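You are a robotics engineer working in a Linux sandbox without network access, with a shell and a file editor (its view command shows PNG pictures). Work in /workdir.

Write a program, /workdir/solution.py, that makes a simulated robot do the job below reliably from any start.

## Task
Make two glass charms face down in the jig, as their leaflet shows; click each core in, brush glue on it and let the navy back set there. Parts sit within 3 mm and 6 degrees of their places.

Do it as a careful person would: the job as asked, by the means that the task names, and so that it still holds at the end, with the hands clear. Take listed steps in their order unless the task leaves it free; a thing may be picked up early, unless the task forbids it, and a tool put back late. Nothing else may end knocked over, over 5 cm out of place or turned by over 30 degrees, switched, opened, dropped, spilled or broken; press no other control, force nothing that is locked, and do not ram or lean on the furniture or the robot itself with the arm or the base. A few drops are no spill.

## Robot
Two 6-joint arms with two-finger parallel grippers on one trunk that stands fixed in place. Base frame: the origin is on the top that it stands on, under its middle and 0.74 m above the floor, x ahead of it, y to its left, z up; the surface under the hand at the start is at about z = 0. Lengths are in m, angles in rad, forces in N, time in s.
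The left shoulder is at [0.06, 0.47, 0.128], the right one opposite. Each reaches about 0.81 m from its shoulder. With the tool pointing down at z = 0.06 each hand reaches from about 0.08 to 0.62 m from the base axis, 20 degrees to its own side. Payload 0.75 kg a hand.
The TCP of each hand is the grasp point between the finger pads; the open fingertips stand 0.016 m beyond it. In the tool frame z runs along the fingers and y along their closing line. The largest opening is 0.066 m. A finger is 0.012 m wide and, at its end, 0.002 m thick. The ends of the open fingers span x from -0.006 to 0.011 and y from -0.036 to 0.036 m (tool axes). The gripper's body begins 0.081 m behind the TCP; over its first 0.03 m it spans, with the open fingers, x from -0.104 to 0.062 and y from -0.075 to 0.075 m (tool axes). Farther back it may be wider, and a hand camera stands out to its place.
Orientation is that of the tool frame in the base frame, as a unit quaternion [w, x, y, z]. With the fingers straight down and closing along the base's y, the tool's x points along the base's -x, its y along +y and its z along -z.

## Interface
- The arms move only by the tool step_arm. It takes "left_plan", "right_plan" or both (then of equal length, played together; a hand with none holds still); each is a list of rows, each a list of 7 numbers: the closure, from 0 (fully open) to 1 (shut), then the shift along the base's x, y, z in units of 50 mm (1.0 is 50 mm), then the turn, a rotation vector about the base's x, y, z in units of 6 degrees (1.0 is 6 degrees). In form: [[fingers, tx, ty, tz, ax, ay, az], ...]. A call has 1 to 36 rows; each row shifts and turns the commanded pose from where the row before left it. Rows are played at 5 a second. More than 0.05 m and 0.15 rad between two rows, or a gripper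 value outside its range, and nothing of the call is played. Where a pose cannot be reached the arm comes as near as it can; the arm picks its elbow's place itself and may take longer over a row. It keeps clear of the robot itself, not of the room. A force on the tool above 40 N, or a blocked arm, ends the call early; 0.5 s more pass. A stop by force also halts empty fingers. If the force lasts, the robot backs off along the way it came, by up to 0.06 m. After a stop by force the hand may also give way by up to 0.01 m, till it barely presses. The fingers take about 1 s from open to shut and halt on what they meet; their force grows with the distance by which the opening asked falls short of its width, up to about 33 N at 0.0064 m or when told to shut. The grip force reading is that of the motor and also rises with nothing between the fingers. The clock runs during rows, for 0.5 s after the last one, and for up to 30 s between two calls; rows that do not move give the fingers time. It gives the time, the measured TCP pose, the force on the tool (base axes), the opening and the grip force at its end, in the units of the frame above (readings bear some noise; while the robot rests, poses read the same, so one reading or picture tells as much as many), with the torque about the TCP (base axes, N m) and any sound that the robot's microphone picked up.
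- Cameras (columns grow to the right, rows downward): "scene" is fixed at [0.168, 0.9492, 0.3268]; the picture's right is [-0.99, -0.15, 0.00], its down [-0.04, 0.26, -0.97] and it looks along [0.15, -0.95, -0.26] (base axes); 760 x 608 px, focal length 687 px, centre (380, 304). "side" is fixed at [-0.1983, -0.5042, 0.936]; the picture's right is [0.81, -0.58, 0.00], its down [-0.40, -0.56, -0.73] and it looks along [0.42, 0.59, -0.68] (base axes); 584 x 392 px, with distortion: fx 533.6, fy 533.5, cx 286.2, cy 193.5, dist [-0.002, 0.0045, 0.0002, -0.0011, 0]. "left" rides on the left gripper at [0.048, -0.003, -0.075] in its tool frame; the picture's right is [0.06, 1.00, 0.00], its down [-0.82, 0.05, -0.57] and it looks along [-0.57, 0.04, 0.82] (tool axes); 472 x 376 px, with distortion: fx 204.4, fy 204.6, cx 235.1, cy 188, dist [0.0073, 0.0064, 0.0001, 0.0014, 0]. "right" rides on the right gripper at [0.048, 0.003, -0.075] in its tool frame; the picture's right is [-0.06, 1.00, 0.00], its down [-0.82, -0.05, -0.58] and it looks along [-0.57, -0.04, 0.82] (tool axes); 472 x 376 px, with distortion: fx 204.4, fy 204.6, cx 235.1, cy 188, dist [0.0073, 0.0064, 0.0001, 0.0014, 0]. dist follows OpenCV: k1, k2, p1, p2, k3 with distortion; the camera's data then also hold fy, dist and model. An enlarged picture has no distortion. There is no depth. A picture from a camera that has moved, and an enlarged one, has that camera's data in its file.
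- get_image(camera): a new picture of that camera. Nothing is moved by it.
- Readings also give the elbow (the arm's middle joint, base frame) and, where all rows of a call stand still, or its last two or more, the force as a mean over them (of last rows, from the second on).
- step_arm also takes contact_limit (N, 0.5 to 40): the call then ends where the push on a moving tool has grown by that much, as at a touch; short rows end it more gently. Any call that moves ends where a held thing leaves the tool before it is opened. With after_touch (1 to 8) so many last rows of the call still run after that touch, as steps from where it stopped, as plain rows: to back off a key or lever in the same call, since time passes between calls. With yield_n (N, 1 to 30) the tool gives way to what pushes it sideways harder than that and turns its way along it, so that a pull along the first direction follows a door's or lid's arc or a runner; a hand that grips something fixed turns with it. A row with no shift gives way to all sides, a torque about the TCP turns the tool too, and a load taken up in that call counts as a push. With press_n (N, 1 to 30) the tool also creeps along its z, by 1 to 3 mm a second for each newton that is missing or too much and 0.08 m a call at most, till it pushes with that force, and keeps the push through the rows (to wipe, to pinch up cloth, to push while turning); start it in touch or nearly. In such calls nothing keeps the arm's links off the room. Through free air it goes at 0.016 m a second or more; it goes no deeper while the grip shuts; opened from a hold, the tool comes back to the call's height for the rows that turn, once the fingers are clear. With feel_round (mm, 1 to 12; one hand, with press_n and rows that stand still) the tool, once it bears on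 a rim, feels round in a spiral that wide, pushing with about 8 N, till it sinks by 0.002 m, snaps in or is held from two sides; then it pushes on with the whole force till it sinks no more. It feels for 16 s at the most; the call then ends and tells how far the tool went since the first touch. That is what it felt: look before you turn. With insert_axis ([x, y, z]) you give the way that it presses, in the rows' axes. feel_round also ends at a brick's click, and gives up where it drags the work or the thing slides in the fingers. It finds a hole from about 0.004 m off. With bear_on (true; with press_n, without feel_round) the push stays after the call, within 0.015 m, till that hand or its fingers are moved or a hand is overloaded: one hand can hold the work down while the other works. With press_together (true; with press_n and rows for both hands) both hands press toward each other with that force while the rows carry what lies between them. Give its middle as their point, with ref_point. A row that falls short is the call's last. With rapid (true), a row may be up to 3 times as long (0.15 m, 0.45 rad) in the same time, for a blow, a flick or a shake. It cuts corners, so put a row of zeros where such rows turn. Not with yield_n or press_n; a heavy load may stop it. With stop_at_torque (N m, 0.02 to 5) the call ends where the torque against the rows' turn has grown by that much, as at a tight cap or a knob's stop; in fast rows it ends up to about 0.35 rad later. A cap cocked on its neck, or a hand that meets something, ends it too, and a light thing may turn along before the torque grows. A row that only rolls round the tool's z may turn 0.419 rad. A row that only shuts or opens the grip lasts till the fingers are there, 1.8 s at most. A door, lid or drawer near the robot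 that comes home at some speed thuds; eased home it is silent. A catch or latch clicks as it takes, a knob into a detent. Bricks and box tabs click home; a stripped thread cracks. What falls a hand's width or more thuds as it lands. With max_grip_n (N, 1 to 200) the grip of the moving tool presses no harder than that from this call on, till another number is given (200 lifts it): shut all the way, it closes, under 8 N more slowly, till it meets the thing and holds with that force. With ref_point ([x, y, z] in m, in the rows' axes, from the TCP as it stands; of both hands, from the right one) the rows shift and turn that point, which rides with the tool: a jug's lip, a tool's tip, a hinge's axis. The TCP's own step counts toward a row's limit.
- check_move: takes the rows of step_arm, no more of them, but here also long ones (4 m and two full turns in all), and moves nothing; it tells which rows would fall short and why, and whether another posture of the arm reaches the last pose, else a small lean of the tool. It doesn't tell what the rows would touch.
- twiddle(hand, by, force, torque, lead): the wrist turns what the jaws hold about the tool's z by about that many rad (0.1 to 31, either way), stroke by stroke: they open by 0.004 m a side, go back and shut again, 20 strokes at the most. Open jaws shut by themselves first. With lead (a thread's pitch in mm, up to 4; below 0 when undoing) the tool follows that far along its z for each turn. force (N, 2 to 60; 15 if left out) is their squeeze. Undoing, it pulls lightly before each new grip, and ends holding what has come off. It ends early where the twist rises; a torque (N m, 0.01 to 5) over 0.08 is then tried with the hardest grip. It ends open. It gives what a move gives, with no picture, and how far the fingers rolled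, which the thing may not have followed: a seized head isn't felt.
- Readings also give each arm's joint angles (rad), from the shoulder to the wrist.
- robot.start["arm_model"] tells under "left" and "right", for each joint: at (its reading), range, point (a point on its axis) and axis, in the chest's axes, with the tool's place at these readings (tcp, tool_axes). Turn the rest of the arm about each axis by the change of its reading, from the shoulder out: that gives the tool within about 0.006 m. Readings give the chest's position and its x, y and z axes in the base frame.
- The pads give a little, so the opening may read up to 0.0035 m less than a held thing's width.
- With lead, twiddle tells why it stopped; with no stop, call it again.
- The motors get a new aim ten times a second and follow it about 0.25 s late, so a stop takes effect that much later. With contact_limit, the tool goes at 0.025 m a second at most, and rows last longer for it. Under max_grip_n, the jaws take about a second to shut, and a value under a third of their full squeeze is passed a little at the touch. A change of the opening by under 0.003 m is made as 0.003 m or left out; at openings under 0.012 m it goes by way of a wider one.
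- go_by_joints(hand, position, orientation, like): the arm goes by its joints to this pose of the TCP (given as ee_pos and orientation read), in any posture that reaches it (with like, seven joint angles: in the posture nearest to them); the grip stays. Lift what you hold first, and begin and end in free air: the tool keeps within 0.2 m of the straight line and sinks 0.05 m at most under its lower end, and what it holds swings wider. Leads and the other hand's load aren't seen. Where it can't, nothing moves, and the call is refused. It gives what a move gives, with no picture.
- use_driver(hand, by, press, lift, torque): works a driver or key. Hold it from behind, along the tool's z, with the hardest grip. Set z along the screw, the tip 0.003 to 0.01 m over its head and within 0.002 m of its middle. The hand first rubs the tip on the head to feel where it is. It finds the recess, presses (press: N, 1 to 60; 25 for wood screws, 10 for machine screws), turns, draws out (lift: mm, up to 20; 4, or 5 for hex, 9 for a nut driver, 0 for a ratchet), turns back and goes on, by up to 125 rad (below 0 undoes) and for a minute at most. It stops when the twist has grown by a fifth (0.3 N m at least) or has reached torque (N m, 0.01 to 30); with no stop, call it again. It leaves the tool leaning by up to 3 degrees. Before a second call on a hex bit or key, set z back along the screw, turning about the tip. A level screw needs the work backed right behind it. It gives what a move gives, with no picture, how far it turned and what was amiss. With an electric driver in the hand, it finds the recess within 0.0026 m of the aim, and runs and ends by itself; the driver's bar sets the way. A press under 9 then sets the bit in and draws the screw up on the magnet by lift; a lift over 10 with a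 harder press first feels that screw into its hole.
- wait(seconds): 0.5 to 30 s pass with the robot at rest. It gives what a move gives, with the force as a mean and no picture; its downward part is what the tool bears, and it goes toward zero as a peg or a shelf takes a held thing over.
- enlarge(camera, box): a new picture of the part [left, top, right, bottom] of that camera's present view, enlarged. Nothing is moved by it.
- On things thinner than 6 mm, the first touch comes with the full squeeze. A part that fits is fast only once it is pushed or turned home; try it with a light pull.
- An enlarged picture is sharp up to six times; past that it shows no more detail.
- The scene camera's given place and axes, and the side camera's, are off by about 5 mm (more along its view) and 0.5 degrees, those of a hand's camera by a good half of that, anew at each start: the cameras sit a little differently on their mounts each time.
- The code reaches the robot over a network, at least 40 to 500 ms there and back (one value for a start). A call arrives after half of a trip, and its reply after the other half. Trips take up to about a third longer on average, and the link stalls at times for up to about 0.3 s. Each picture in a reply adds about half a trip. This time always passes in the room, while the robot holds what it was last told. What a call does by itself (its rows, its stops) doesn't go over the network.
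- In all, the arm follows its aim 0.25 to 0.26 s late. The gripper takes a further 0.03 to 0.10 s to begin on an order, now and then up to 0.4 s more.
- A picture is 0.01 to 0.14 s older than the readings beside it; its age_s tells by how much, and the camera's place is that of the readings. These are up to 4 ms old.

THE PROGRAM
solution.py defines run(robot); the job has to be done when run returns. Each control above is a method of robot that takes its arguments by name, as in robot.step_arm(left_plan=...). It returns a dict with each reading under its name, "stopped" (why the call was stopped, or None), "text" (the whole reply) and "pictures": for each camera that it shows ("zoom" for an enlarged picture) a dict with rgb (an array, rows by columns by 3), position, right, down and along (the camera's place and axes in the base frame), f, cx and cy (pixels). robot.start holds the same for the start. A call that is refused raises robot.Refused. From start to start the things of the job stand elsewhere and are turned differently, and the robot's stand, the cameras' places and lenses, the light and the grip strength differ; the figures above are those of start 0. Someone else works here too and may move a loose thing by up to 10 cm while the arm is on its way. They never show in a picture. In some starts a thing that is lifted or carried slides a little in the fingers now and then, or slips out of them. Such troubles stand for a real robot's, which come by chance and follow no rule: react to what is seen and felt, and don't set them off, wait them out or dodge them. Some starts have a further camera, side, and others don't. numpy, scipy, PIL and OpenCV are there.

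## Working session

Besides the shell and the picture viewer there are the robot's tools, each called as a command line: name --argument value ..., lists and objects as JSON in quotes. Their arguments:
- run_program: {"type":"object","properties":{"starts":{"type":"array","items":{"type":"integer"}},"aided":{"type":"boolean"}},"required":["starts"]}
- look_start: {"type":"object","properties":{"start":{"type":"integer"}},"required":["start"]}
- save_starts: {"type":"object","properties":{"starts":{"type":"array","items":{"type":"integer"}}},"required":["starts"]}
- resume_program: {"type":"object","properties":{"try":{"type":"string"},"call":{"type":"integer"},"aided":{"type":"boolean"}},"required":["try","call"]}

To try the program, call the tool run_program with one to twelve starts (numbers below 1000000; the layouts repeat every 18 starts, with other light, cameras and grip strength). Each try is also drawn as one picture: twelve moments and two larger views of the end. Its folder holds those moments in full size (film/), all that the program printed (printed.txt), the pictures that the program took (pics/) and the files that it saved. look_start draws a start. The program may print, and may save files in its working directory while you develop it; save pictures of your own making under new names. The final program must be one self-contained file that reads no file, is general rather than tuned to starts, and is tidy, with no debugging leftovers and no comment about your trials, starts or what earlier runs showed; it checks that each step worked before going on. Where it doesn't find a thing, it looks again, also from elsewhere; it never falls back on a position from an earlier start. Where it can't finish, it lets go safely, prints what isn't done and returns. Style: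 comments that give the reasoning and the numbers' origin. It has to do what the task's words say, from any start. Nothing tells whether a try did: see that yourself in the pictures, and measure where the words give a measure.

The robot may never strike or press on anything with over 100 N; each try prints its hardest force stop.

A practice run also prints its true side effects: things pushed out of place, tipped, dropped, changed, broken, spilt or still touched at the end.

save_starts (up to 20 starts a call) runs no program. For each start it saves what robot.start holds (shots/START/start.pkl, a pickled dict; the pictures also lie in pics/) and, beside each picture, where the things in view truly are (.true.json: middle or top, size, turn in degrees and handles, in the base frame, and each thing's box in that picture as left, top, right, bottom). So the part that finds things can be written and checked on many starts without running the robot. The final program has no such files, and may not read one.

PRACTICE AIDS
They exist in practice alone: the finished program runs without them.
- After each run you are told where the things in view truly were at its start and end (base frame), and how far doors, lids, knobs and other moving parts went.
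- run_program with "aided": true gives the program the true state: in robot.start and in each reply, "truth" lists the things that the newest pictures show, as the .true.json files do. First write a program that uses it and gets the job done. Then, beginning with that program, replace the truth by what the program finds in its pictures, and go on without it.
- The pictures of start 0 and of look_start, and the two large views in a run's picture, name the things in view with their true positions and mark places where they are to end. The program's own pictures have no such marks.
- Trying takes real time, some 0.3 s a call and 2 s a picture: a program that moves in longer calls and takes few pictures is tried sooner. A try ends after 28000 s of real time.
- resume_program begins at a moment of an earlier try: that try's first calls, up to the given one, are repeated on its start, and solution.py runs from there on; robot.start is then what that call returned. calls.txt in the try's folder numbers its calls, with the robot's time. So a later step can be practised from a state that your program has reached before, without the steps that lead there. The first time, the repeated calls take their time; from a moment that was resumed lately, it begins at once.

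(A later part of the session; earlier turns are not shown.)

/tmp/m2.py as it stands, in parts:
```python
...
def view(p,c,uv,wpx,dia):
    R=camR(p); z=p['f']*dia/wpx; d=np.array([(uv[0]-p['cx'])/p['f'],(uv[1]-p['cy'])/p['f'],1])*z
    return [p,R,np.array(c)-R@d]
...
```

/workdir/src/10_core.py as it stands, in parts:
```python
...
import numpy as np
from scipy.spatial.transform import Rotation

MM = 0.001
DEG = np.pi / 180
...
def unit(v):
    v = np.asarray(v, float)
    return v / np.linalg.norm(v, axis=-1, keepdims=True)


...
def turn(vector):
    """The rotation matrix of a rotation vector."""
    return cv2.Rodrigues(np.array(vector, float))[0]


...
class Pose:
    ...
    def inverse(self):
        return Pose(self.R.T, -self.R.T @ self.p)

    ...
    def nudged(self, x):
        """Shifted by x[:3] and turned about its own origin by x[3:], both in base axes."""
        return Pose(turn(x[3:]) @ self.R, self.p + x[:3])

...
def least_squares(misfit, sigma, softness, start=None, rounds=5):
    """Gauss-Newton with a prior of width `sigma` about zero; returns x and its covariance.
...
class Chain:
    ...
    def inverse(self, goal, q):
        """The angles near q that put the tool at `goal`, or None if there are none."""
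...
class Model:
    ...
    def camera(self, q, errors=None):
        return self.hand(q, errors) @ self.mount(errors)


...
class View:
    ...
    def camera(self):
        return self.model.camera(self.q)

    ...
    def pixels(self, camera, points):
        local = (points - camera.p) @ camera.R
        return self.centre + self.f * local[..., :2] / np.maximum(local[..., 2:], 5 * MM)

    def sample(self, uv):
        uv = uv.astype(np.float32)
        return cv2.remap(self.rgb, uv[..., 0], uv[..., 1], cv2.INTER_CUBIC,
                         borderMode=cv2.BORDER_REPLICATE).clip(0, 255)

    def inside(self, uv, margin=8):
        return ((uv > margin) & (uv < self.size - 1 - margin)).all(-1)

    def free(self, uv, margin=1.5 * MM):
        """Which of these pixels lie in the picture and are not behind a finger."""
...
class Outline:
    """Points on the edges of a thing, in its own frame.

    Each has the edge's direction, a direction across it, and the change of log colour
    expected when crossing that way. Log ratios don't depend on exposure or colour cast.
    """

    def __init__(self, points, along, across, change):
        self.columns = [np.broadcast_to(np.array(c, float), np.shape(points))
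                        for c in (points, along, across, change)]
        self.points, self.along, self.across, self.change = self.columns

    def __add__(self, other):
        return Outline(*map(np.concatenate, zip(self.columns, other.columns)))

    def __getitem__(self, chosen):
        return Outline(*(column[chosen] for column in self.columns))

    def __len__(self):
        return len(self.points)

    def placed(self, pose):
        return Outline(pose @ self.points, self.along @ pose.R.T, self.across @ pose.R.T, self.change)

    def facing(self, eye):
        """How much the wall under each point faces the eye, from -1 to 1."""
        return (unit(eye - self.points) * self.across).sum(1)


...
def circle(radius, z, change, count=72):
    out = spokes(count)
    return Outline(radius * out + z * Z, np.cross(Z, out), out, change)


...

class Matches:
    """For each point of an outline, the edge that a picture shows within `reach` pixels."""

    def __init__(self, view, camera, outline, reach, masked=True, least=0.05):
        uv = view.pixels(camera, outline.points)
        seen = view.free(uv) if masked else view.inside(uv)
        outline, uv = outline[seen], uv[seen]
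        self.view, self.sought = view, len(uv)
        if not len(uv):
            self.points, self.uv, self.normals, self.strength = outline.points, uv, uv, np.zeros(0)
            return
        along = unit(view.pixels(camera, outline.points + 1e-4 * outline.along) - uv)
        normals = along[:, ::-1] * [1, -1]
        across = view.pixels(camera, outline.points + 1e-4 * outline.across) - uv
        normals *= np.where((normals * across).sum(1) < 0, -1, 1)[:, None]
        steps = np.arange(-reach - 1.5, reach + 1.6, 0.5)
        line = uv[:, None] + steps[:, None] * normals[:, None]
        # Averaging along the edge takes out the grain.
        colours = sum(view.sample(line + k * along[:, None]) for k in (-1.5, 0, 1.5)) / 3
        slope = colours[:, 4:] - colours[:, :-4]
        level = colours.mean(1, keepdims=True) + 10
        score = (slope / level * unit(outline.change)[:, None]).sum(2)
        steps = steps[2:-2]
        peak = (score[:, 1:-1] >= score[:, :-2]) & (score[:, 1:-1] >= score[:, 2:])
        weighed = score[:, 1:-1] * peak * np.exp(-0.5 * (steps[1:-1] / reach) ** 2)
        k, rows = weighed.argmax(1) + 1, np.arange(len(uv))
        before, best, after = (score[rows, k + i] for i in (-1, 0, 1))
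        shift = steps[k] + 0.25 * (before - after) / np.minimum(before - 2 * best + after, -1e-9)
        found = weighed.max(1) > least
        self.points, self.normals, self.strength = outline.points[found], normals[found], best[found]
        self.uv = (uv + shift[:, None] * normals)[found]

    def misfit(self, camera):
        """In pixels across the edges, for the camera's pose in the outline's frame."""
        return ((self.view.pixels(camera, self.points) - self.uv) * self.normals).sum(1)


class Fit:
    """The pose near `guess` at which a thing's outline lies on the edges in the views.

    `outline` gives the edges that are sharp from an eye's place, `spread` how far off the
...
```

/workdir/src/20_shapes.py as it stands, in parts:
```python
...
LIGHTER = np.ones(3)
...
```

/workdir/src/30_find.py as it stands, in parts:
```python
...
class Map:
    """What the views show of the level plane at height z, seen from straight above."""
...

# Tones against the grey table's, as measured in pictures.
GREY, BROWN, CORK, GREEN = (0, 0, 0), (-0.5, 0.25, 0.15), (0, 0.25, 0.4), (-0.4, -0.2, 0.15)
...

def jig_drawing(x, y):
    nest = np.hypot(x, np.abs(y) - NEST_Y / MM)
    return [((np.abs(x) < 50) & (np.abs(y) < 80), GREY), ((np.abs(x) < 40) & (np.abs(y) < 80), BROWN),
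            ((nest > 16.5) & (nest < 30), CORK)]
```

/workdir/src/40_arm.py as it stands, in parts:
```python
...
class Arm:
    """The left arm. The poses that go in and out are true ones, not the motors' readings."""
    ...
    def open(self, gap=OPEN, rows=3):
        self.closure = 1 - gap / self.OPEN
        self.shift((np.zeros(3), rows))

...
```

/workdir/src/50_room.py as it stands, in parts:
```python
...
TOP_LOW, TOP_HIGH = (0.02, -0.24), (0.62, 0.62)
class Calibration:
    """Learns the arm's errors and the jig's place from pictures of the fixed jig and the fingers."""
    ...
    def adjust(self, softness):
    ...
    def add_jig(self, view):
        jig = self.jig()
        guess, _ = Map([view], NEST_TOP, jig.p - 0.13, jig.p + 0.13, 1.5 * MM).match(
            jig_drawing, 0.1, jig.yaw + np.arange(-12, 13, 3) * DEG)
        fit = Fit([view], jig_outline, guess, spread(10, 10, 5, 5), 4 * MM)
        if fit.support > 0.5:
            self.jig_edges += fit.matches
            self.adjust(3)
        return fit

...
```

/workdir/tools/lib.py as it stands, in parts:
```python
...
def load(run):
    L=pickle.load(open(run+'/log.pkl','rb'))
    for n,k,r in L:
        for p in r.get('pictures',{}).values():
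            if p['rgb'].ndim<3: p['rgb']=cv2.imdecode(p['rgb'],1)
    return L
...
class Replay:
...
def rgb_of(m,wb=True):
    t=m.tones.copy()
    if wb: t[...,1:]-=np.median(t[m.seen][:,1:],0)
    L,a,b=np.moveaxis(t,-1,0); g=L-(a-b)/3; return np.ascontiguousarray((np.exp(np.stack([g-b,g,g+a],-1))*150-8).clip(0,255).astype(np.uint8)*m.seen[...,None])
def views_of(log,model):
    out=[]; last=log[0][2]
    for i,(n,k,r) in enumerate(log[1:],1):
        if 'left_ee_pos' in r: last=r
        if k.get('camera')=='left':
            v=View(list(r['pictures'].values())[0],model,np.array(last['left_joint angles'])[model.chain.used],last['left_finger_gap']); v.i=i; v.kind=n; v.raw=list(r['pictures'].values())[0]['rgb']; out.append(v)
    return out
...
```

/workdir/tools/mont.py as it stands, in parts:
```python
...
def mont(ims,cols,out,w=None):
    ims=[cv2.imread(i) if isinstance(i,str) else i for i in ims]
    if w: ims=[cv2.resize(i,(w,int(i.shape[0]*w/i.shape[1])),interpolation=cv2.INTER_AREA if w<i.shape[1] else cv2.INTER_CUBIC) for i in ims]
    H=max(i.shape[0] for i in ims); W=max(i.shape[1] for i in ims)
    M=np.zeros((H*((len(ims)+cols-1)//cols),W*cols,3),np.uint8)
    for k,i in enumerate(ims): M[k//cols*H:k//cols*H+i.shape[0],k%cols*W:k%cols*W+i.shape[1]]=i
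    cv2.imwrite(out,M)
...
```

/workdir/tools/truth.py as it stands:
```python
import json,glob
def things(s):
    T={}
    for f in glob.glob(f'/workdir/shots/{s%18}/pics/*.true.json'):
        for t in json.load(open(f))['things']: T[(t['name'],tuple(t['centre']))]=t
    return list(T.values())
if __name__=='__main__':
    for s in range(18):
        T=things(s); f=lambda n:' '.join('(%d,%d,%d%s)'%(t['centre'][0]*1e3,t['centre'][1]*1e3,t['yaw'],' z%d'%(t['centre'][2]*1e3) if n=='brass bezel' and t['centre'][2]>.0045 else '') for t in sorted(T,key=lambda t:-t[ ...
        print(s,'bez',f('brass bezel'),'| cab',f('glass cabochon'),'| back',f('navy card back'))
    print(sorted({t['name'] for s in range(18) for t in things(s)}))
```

View /workdir/view/a.png

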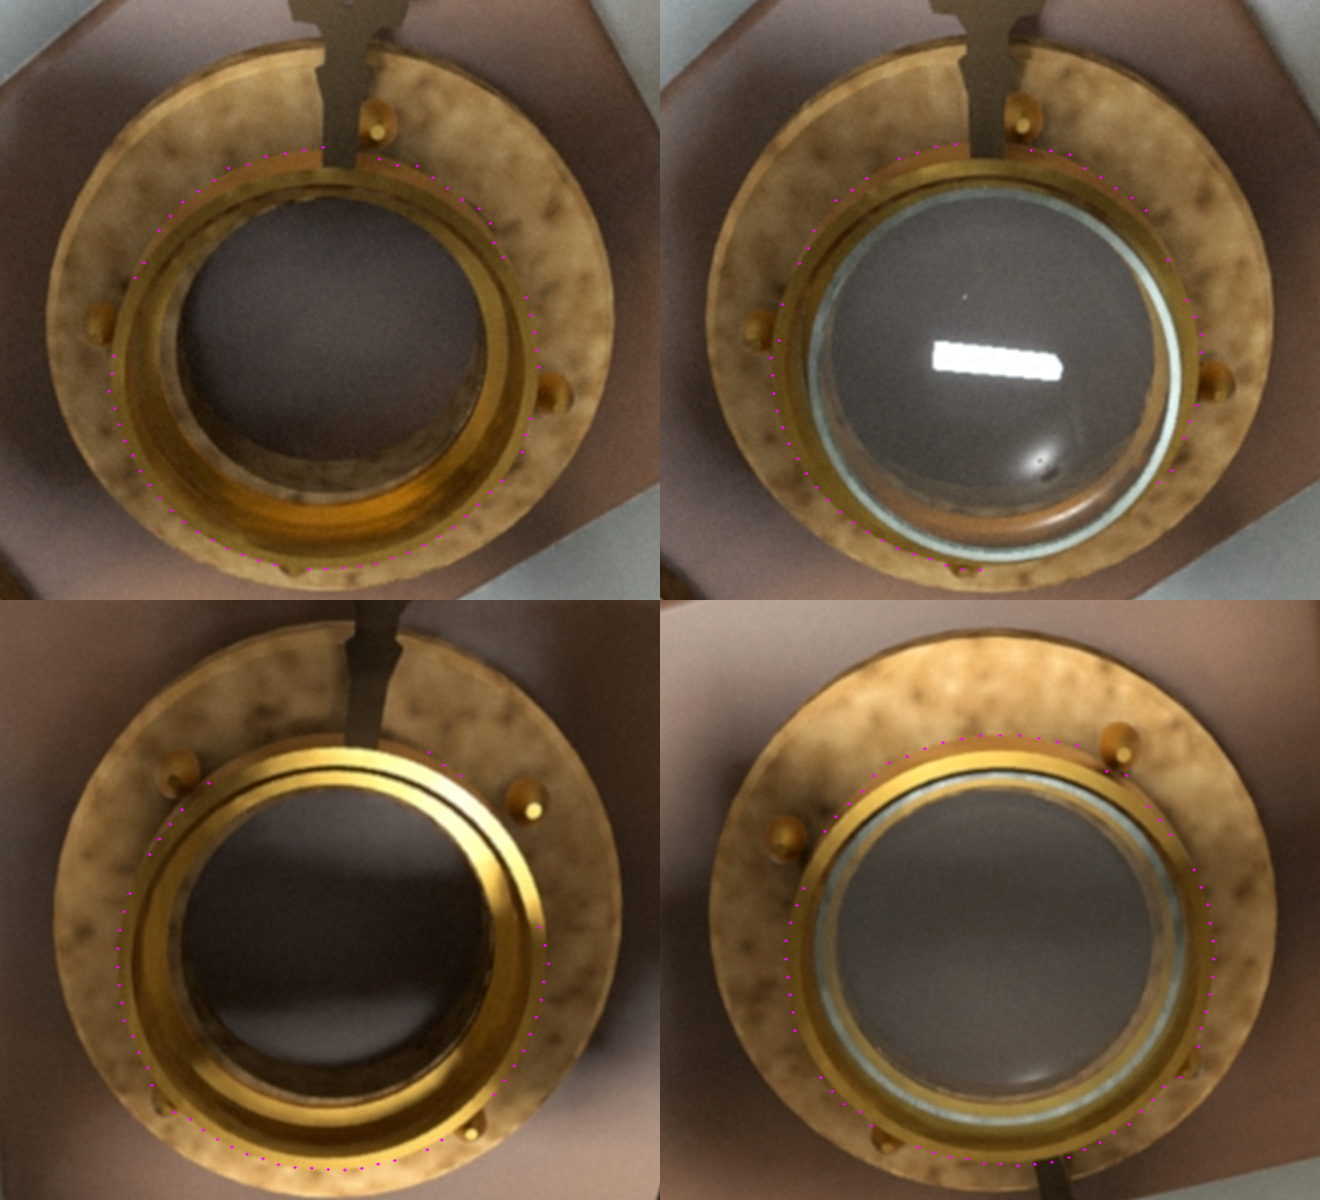

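```bash
cd /workdir && python - <<'E'
s=open('src/10_core.py').read()
s=s[:s.index('class Matches:')]
s+='''class Matches:
    """For each point of an outline, the edge that a picture shows within `reach` pixels."""
    FAINT, CLEAR = 0.05, 0.2     # relative colour changes: grain makes the first, an edge the second

    def __init__(self, view, camera, outline, reach, masked=True):
        uv = view.pixels(camera, outline.points)
        seen = view.free(uv) if masked else view.inside(uv)
        if seen.sum() < 6:
            raise Unseen()
        outline, uv = outline[seen], uv[seen]
        along = unit(view.pixels(camera, outline.points + 1e-4 * outline.along) - uv)
        normals = along[:, ::-1] * [1, -1]
        across = view.pixels(camera, outline.points + 1e-4 * outline.across) - uv
        normals *= np.where((normals * across).sum(1) < 0, -1, 1)[:, None]
        steps = np.arange(-reach - 1.5, reach + 1.6, 0.5)
        line = uv[:, None] + steps[:, None] * normals[:, None]
        # Averaging along the edge takes out the grain.
        colours = sum(view.sample(line + k * along[:, None]) for k in (-1.5, 0, 1.5)) / 3
        level = uniform_filter1d(colours, 17, axis=1, mode="nearest")[:, 2:-2] + 10
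        change = (colours[:, 4:] - colours[:, :-4]) / level
        length = np.linalg.norm(outline.change, axis=1)[:, None]
        score = np.where(length > 0, (change * outline.change[:, None]).sum(2) / (length + 1e-9),
                         0.6 * np.linalg.norm(change, axis=2))
        steps = steps[2:-2]
        peak = (score[:, 1:-1] >= score[:, :-2]) & (score[:, 1:-1] >= score[:, 2:])
        weighed = score[:, 1:-1] * peak * np.exp(-0.5 * (steps[1:-1] / reach) ** 2)
        k, rows = weighed.argmax(1) + 1, np.arange(len(uv))
        before, best, after = (score[rows, k + i] for i in (-1, 0, 1))
        self.found = weighed.max(1) > self.FAINT
        self.shift = self.found * (steps[k] + 0.25 * (before - after) / np.minimum(before - 2 * best + after, -1e-9))
        self.view, self.points, self.uv, self.normals = view, outline.points, uv, normals
        self.steps, self.profile = steps, np.tanh(score.clip(0) / self.CLEAR)

    def moved(self, camera):
        """How many pixels the points move across their edges with another pose of the camera."""
        return ((self.view.pixels(camera, self.points) - self.uv) * self.normals).sum(1)

    def misfit(self, camera):
        return (self.moved(camera) - self.shift) * self.found

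    def votes(self, moved, blur):
        """For each row of point shifts, the sum of the edge strengths that they land on."""
        profile = maximum_filter1d(self.profile, 1 + 2 * int(blur), axis=1)
        profile = np.pad(gaussian_filter1d(profile, blur, axis=1), ((0, 0), (1, 1)))
        at = np.clip(np.round((moved - self.steps[0]) * 2).astype(int) + 1, 0, profile.shape[1] - 1)
        return profile[np.arange(len(profile)), at].sum(1)


class Unseen(Exception):
    """Too little of an outline lies in a picture."""


def spread(across, up, tilt, yaw=0.0):
    """How far off a guess may be: mm sideways and up, degrees of tilt and of turn."""
    return np.array([across * MM, across * MM, up * MM, tilt * DEG, tilt * DEG, yaw * DEG]) + 1e-6


class Fit:
    """The pose near `guess` at which a thing's outline lies on the edges in the views.

    `outline` gives the edges that are sharp from an eye's place. Many trial poses vote first,
    so that a pattern or a neighbour's edge can't lead astray; least squares then finish.
    `support` is the share of the outline that has an edge at the end.
    """
    TRIALS = np.random.default_rng(0).normal(size=(2500, 6))

    def __init__(self, views, outline, guess, doubt, axes=np.eye(3)):
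        self.cameras, self.pose, self.support, self.matches = [v.camera for v in views], guess, 0.0, []
        self.views, self.outline = views, outline
        basis = np.kron(np.eye(2), axes) * doubt
        self.posed = lambda x: guess.nudged(basis @ x)
        try:
            x = self.vote(self.vote(self.vote(np.zeros(6), 1), 0.35), 0.12)
            for reach in (4, 2.5):
                self.match(x, reach)
                x, _ = least_squares(self.misfit, np.ones(6), reach / 4, x, 2)
        except Unseen:
            return
        self.pose = self.posed(x)
        self.on_edge = np.concatenate([m.found for m in self.matches]) & (np.abs(self.misfit(x)) < 1.2)
        self.support = self.on_edge.mean()

    def eyes(self, x):
        back = self.posed(x).inverse()
        return [back @ camera for camera in self.cameras]

    def match(self, x, reach):
        self.matches = [Matches(view, eye, self.outline(eye.p), reach) for view, eye in zip(self.views, self.eyes(x))]

    def misfit(self, x):
        return np.concatenate([m.misfit(eye) for m, eye in zip(self.matches, self.eyes(x))])

    def vote(self, x, width):
        def slopes():
            ahead = [self.eyes(x + 0.01 * e) for e in np.eye(6)]
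            return [np.stack([m.moved(eyes[i]) for eyes in ahead]) / 0.01 for i, m in enumerate(self.matches)]
        self.match(x, 1)
        scatter = width * max(np.linalg.norm(s, axis=0).max() for s in slopes())
        if scatter < 0.7:
            return x
        self.match(x, np.ceil(2.5 * scatter) + 1)
        trials = width * self.TRIALS
        votes = sum(m.votes(trials @ s, max(scatter / 4, 1)) for m, s in zip(self.matches, slopes()))
        votes /= sum(len(m.points) for m in self.matches)
        return x + trials[np.argmax(votes - 0.008 * ((x + trials) ** 2).sum(1))]
'''
s=s.replace("from scipy.spatial.transform","from scipy.ndimage import gaussian_filter1d, maximum_filter1d, uniform_filter1d\nfrom scipy.spatial.transform")
s=s.replace("""    expected when crossing that way. Log ratios don't depend on exposure or colour cast.""","""    expected when crossing that way (zero for any change). Such ratios don't depend on
    exposure or colour cast.""")
open('src/10_core.py','w').write(s)
s=open('src/50_room.py').read()
s=s.replace("spread(10, 10, 5, 5), 4 * MM)","spread(5, 5, 2, 2))")
open('src/50_room.py','w').write(s)
E
cat >> src/30_find.py <<'E'


def board_drawing(side, lying):
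    """A board (side 1: the left one) with those of its discs that still lie on it."""
    def drawing(x, y):
        areas = [((np.abs(x) < 113) & (np.abs(y) < 76), GREY), ((np.abs(x) < 107.5) & (np.abs(y) < 70), WOOD),
                 ((np.abs(x) < 102) & (np.abs(y) < 64.5), GREEN),
                 (np.hypot(x - 74, y - side * 38) < 30, np.nan)]      # the sample, or the brush
        for kind in DISCS:
            place = kind.place(side) / MM
            away = np.hypot(x - place[0], y - place[1])
            areas += [(away < 24, np.nan)] + [(away < 17, kind.tone)] * (kind in lying)
        return areas
    return drawing


def bezel_drawing(x, y):
    away = np.hypot(x, y)
    tab = np.minimum(np.hypot(x - 35.5, y) - 4.5, np.hypot(x - np.clip(x, 22, 33), y) - 2)
    return [(away < 28, GREY), (tab < 5, GREY), (tab < 0, BLACK), ((away > 17.25) & (away < 21.5), BRASS)]


def leaflet_drawing(x, y):
    """The foot of the leaflet, which is 0.42 m wide and leans away."""
    return [((np.abs(x) < 16) & (np.abs(y) < 200), GREY), ((x > 0) & (x < 16) & (np.abs(y) < 200), WHITE)]
E
python - <<'E'
s=open('/workdir/src/30_find.py').read()
i=s.index("# Tones against"); j=s.index("def jig_drawing"); s=s[:i]+s[j:]
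open('/workdir/src/30_find.py','w').write(s)
E
cat >> src/20_shapes.py <<'E'


# Tones (see `tones`) against the grey table's.
GREY, BROWN, CORK, GREEN = (0, 0, 0), (-0.5, 0.25, 0.15), (0, 0.25, 0.4), (-0.4, -0.2, 0.15)
WHITE, WOOD, BRASS, BLACK = (0.6, 0, 0), (0.1, 0.15, 0.3), (-0.4, 0.2, 0.5), (-0.8, 0.05, 0.1)


class Disc:
    """A kind of disc, 38 mm across. Its frame is in the middle of its top face."""

    def __init__(self, name, on_board, top, rim, seat, tone, change):
        self.name, self.on_board, self.tone, self.change = name, on_board, tone, change
        # Its top when on its pedestal, its rim's thickness, and its top over the bezel's foot.
        self.top, self.rim, self.seat = top * MM, rim * MM, seat * MM

    def place(self, side):
        return np.array([self.on_board[0] * MM, side * self.on_board[1] * MM, self.top])


GLASS = Disc("glass", (-75, 35), 21, 2, 3.2, (-0.35, 0, 0.15), -LIGHTER)
PICTURE = Disc("picture", (5, -35), 19, 1, 4.2, WHITE, -LIGHTER)
CORE = Disc("core", (5, 35), 21, 3, 7.2, (0.45, 0.07, 0.27), np.array([-1, -0.6, 0]))
BACK = Disc("back", (77, -35), 19, 1, 8.2, (-0.15, 0, -0.03), np.array([0.3, 0.6, -1]))
DISCS = [GLASS, PICTURE, CORE, BACK]
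E
cat > tools/t7.py <<'E'
from lib import *
from truth import things
import time
ims=[]
for run in sys.argv[1:]:
    log=load('runs/'+run); A=Arm(Replay(log)); M=A.model; V=views_of(log,M); S=[v for v in V if v.kind=='get_image'][:6]
    C=Calibration(A,S[3:5] if run[:3]=='008' else S[:2]); Zs=[v for v in V if v.kind=='enlarge'][:10]; print(run,[round(float(C.add_jig(v).support),2) for v in Zs],round(C.adjust(.4),2))
    t=time.time(); m=Map(S,8*MM,TOP_LOW,TOP_HIGH,3*MM); im=rgb_of(Map(S,5*MM,TOP_LOW,TOP_HIGH,1.5*MM)); px=lambda p:tuple(((np.array(p[:2])-TOP_LOW)/.0015)[::-1].astype(int).tolist())
    for side in(1,-1):
        P,s=m.match(board_drawing(side,DISCS),.136,np.arange(-180,180,6)*DEG); print(' board',P.p*1e3,round(P.yaw/DEG),round(s,2))
        for k in DISCS: cv2.circle(im,px(P@k.place(side)),13,(255,0,255),1)
    P,s=Map(S,0,TOP_LOW,TOP_HIGH,3*MM).match(leaflet_drawing,.201,np.arange(-30,31,2)*DEG); print(' leaflet',P.p*1e3,round(P.yaw/DEG),round(s,2),round(time.time()-t,1)); cv2.line(im,px(P@(.2*Y)),px(P@(-.2*Y)),(255,0,0),1)
    m=Map(S,5*MM,TOP_LOW,TOP_HIGH,1.5*MM); where=m.seen.copy(); o=[]
    for i in range(5):
        P,s=m.match(bezel_drawing,.046,np.arange(-180,180,15)*DEG,where); where&=np.linalg.norm(m.points-P.p,axis=2)>.03; o.append((*(P.p[:2]*1e3).astype(int).tolist(),round(P.yaw/DEG),round(float(s),2))); cv2.circle(im,px(P.p),17,(0,255,255),1)
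    print(' ',o,round(time.time()-t,1),'\n   truth',[(t['centre'][:2],t['yaw']+90) for t in things(int(run.split('start')[1])) if t['name']=='brass bezel']); ims.append(im[::-1,::-1,::-1])
mont(ims,3,'view/a.png')
E
python tools/t7.py 016_start9 016_start13 008_start0 008_start1 008_start6 008_start14
```

```text
016_start9 [0.92, 0.99, 0.97, 0.98, 0.97, 0.99, 1.0, 0.92, 1.0, 0.94] 0.08
 board [257. 336.   0.] 12 0.81
 board [314. -36.   0.] 6 0.8
 leaflet [500. 174.   0.] 0 0.77 4.4
  [(215, 187, 150, 0.79), (432, 99, -180, 0.73), (327, -76, 105, 0.43), (255, 372, -30, 0.34), (320, 385, 15, 0.33)] 14.7 
   truth [([0.415, 0.097], 181.0), ([0.2, 0.191], 152.0)]
016_start13 [0.99, 0.98, 0.94, 0.96, 0.96, 0.98, 1.0, 0.91, 1.0, 0.94] 0.11
 board [311. 399.   0.] -12 0.77
 board [200. -36.   0.] 0 0.8
 leaflet [464. 120.   0.] -2 0.76 4.3
  [(389, 163, -90, 0.71), (135, 129, 0, 0.65), (386, 424, -15, 0.38), (324, 438, -60, 0.37), (209, -76, 105, 0.33)] 14.7 
   truth [([0.141, 0.134], 40.0), ([0.389, 0.154], 263.0)]
008_start0 [1.0, 1.0, 1.0, 0.93, 0.99, 0.96, 0.96, 0.97, 0.99, 0.94] 0.07
 board [311. 360.   0.] 6 0.78
 board [419. -51.   0.] 0 0.64
 leaflet [530. 273.   0.] 0 0.81 4.4
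  [(464, 159, -165, 0.69), (203, 108, -105, 0.64), (426, -92, 105, 0.43), (312, 397, -60, 0.38), (375, 406, 0, 0.36)] 15.2 
   truth [([0.447, 0.153], 189.0), ([0.192, 0.097], 249.0)]
008_start1 [1.0, 0.98, 1.0, 0.99, 0.99, 1.0, 0.99, 0.99, 0.97, 0.97] 0.09
 board [323. 381.   0.] -30 0.78
 board [353. -45.   0.] 0 0.75
 leaflet [488. 165.   0.] 0 0.74 4.6
  [(158, -112, 60, 0.73), (404, 129, 75, 0.7), (363, -83, 105, 0.44), (402, 381, -30, 0.35), (347, 414, -75, 0.31)] 15.3 
   truth [([0.409, 0.14], 74.0), ([0.167, -0.104], 61.0)]
008_start6 [1.0, 0.99, 1.0, 0.99, 0.98, 1.0, 0.99, 0.99, 0.97, 0.99] 0.1
 board [269. 336.   0.] 0 0.82
 board [248. -45.   0.] 12 0.72
 leaflet [476. 174.   0.] 0 0.75 4.3
  [(399, 175, 30, 0.75), (378, -61, -150, 0.65), (261, -83, 90, 0.42), (339, 375, 0, 0.37), (273, 373, -60, 0.34)] 14.6 
   truth [([0.405, 0.185], 25.0), ([0.379, -0.065], -85.0)]
008_start14 [1.0, 0.98, 1.0, 0.99, 0.99, 1.0, 0.99, 0.99, 0.97, 0.98] 0.08
 board [242. 339.   0.] 12 0.83
 board [278. -51.   0.] 6 0.74
 leaflet [464. 114.   0.] -4 0.8 4.5
  [(374, 210, -90, 0.79), (192, 151, -60, 0.71), (287, -89, 105, 0.42), (239, 376, -30, 0.34), (303, 390, 15, 0.32)] 15.2 
   truth [([0.2, 0.145], -55.0), ([0.375, 0.203], 268.0)]
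```

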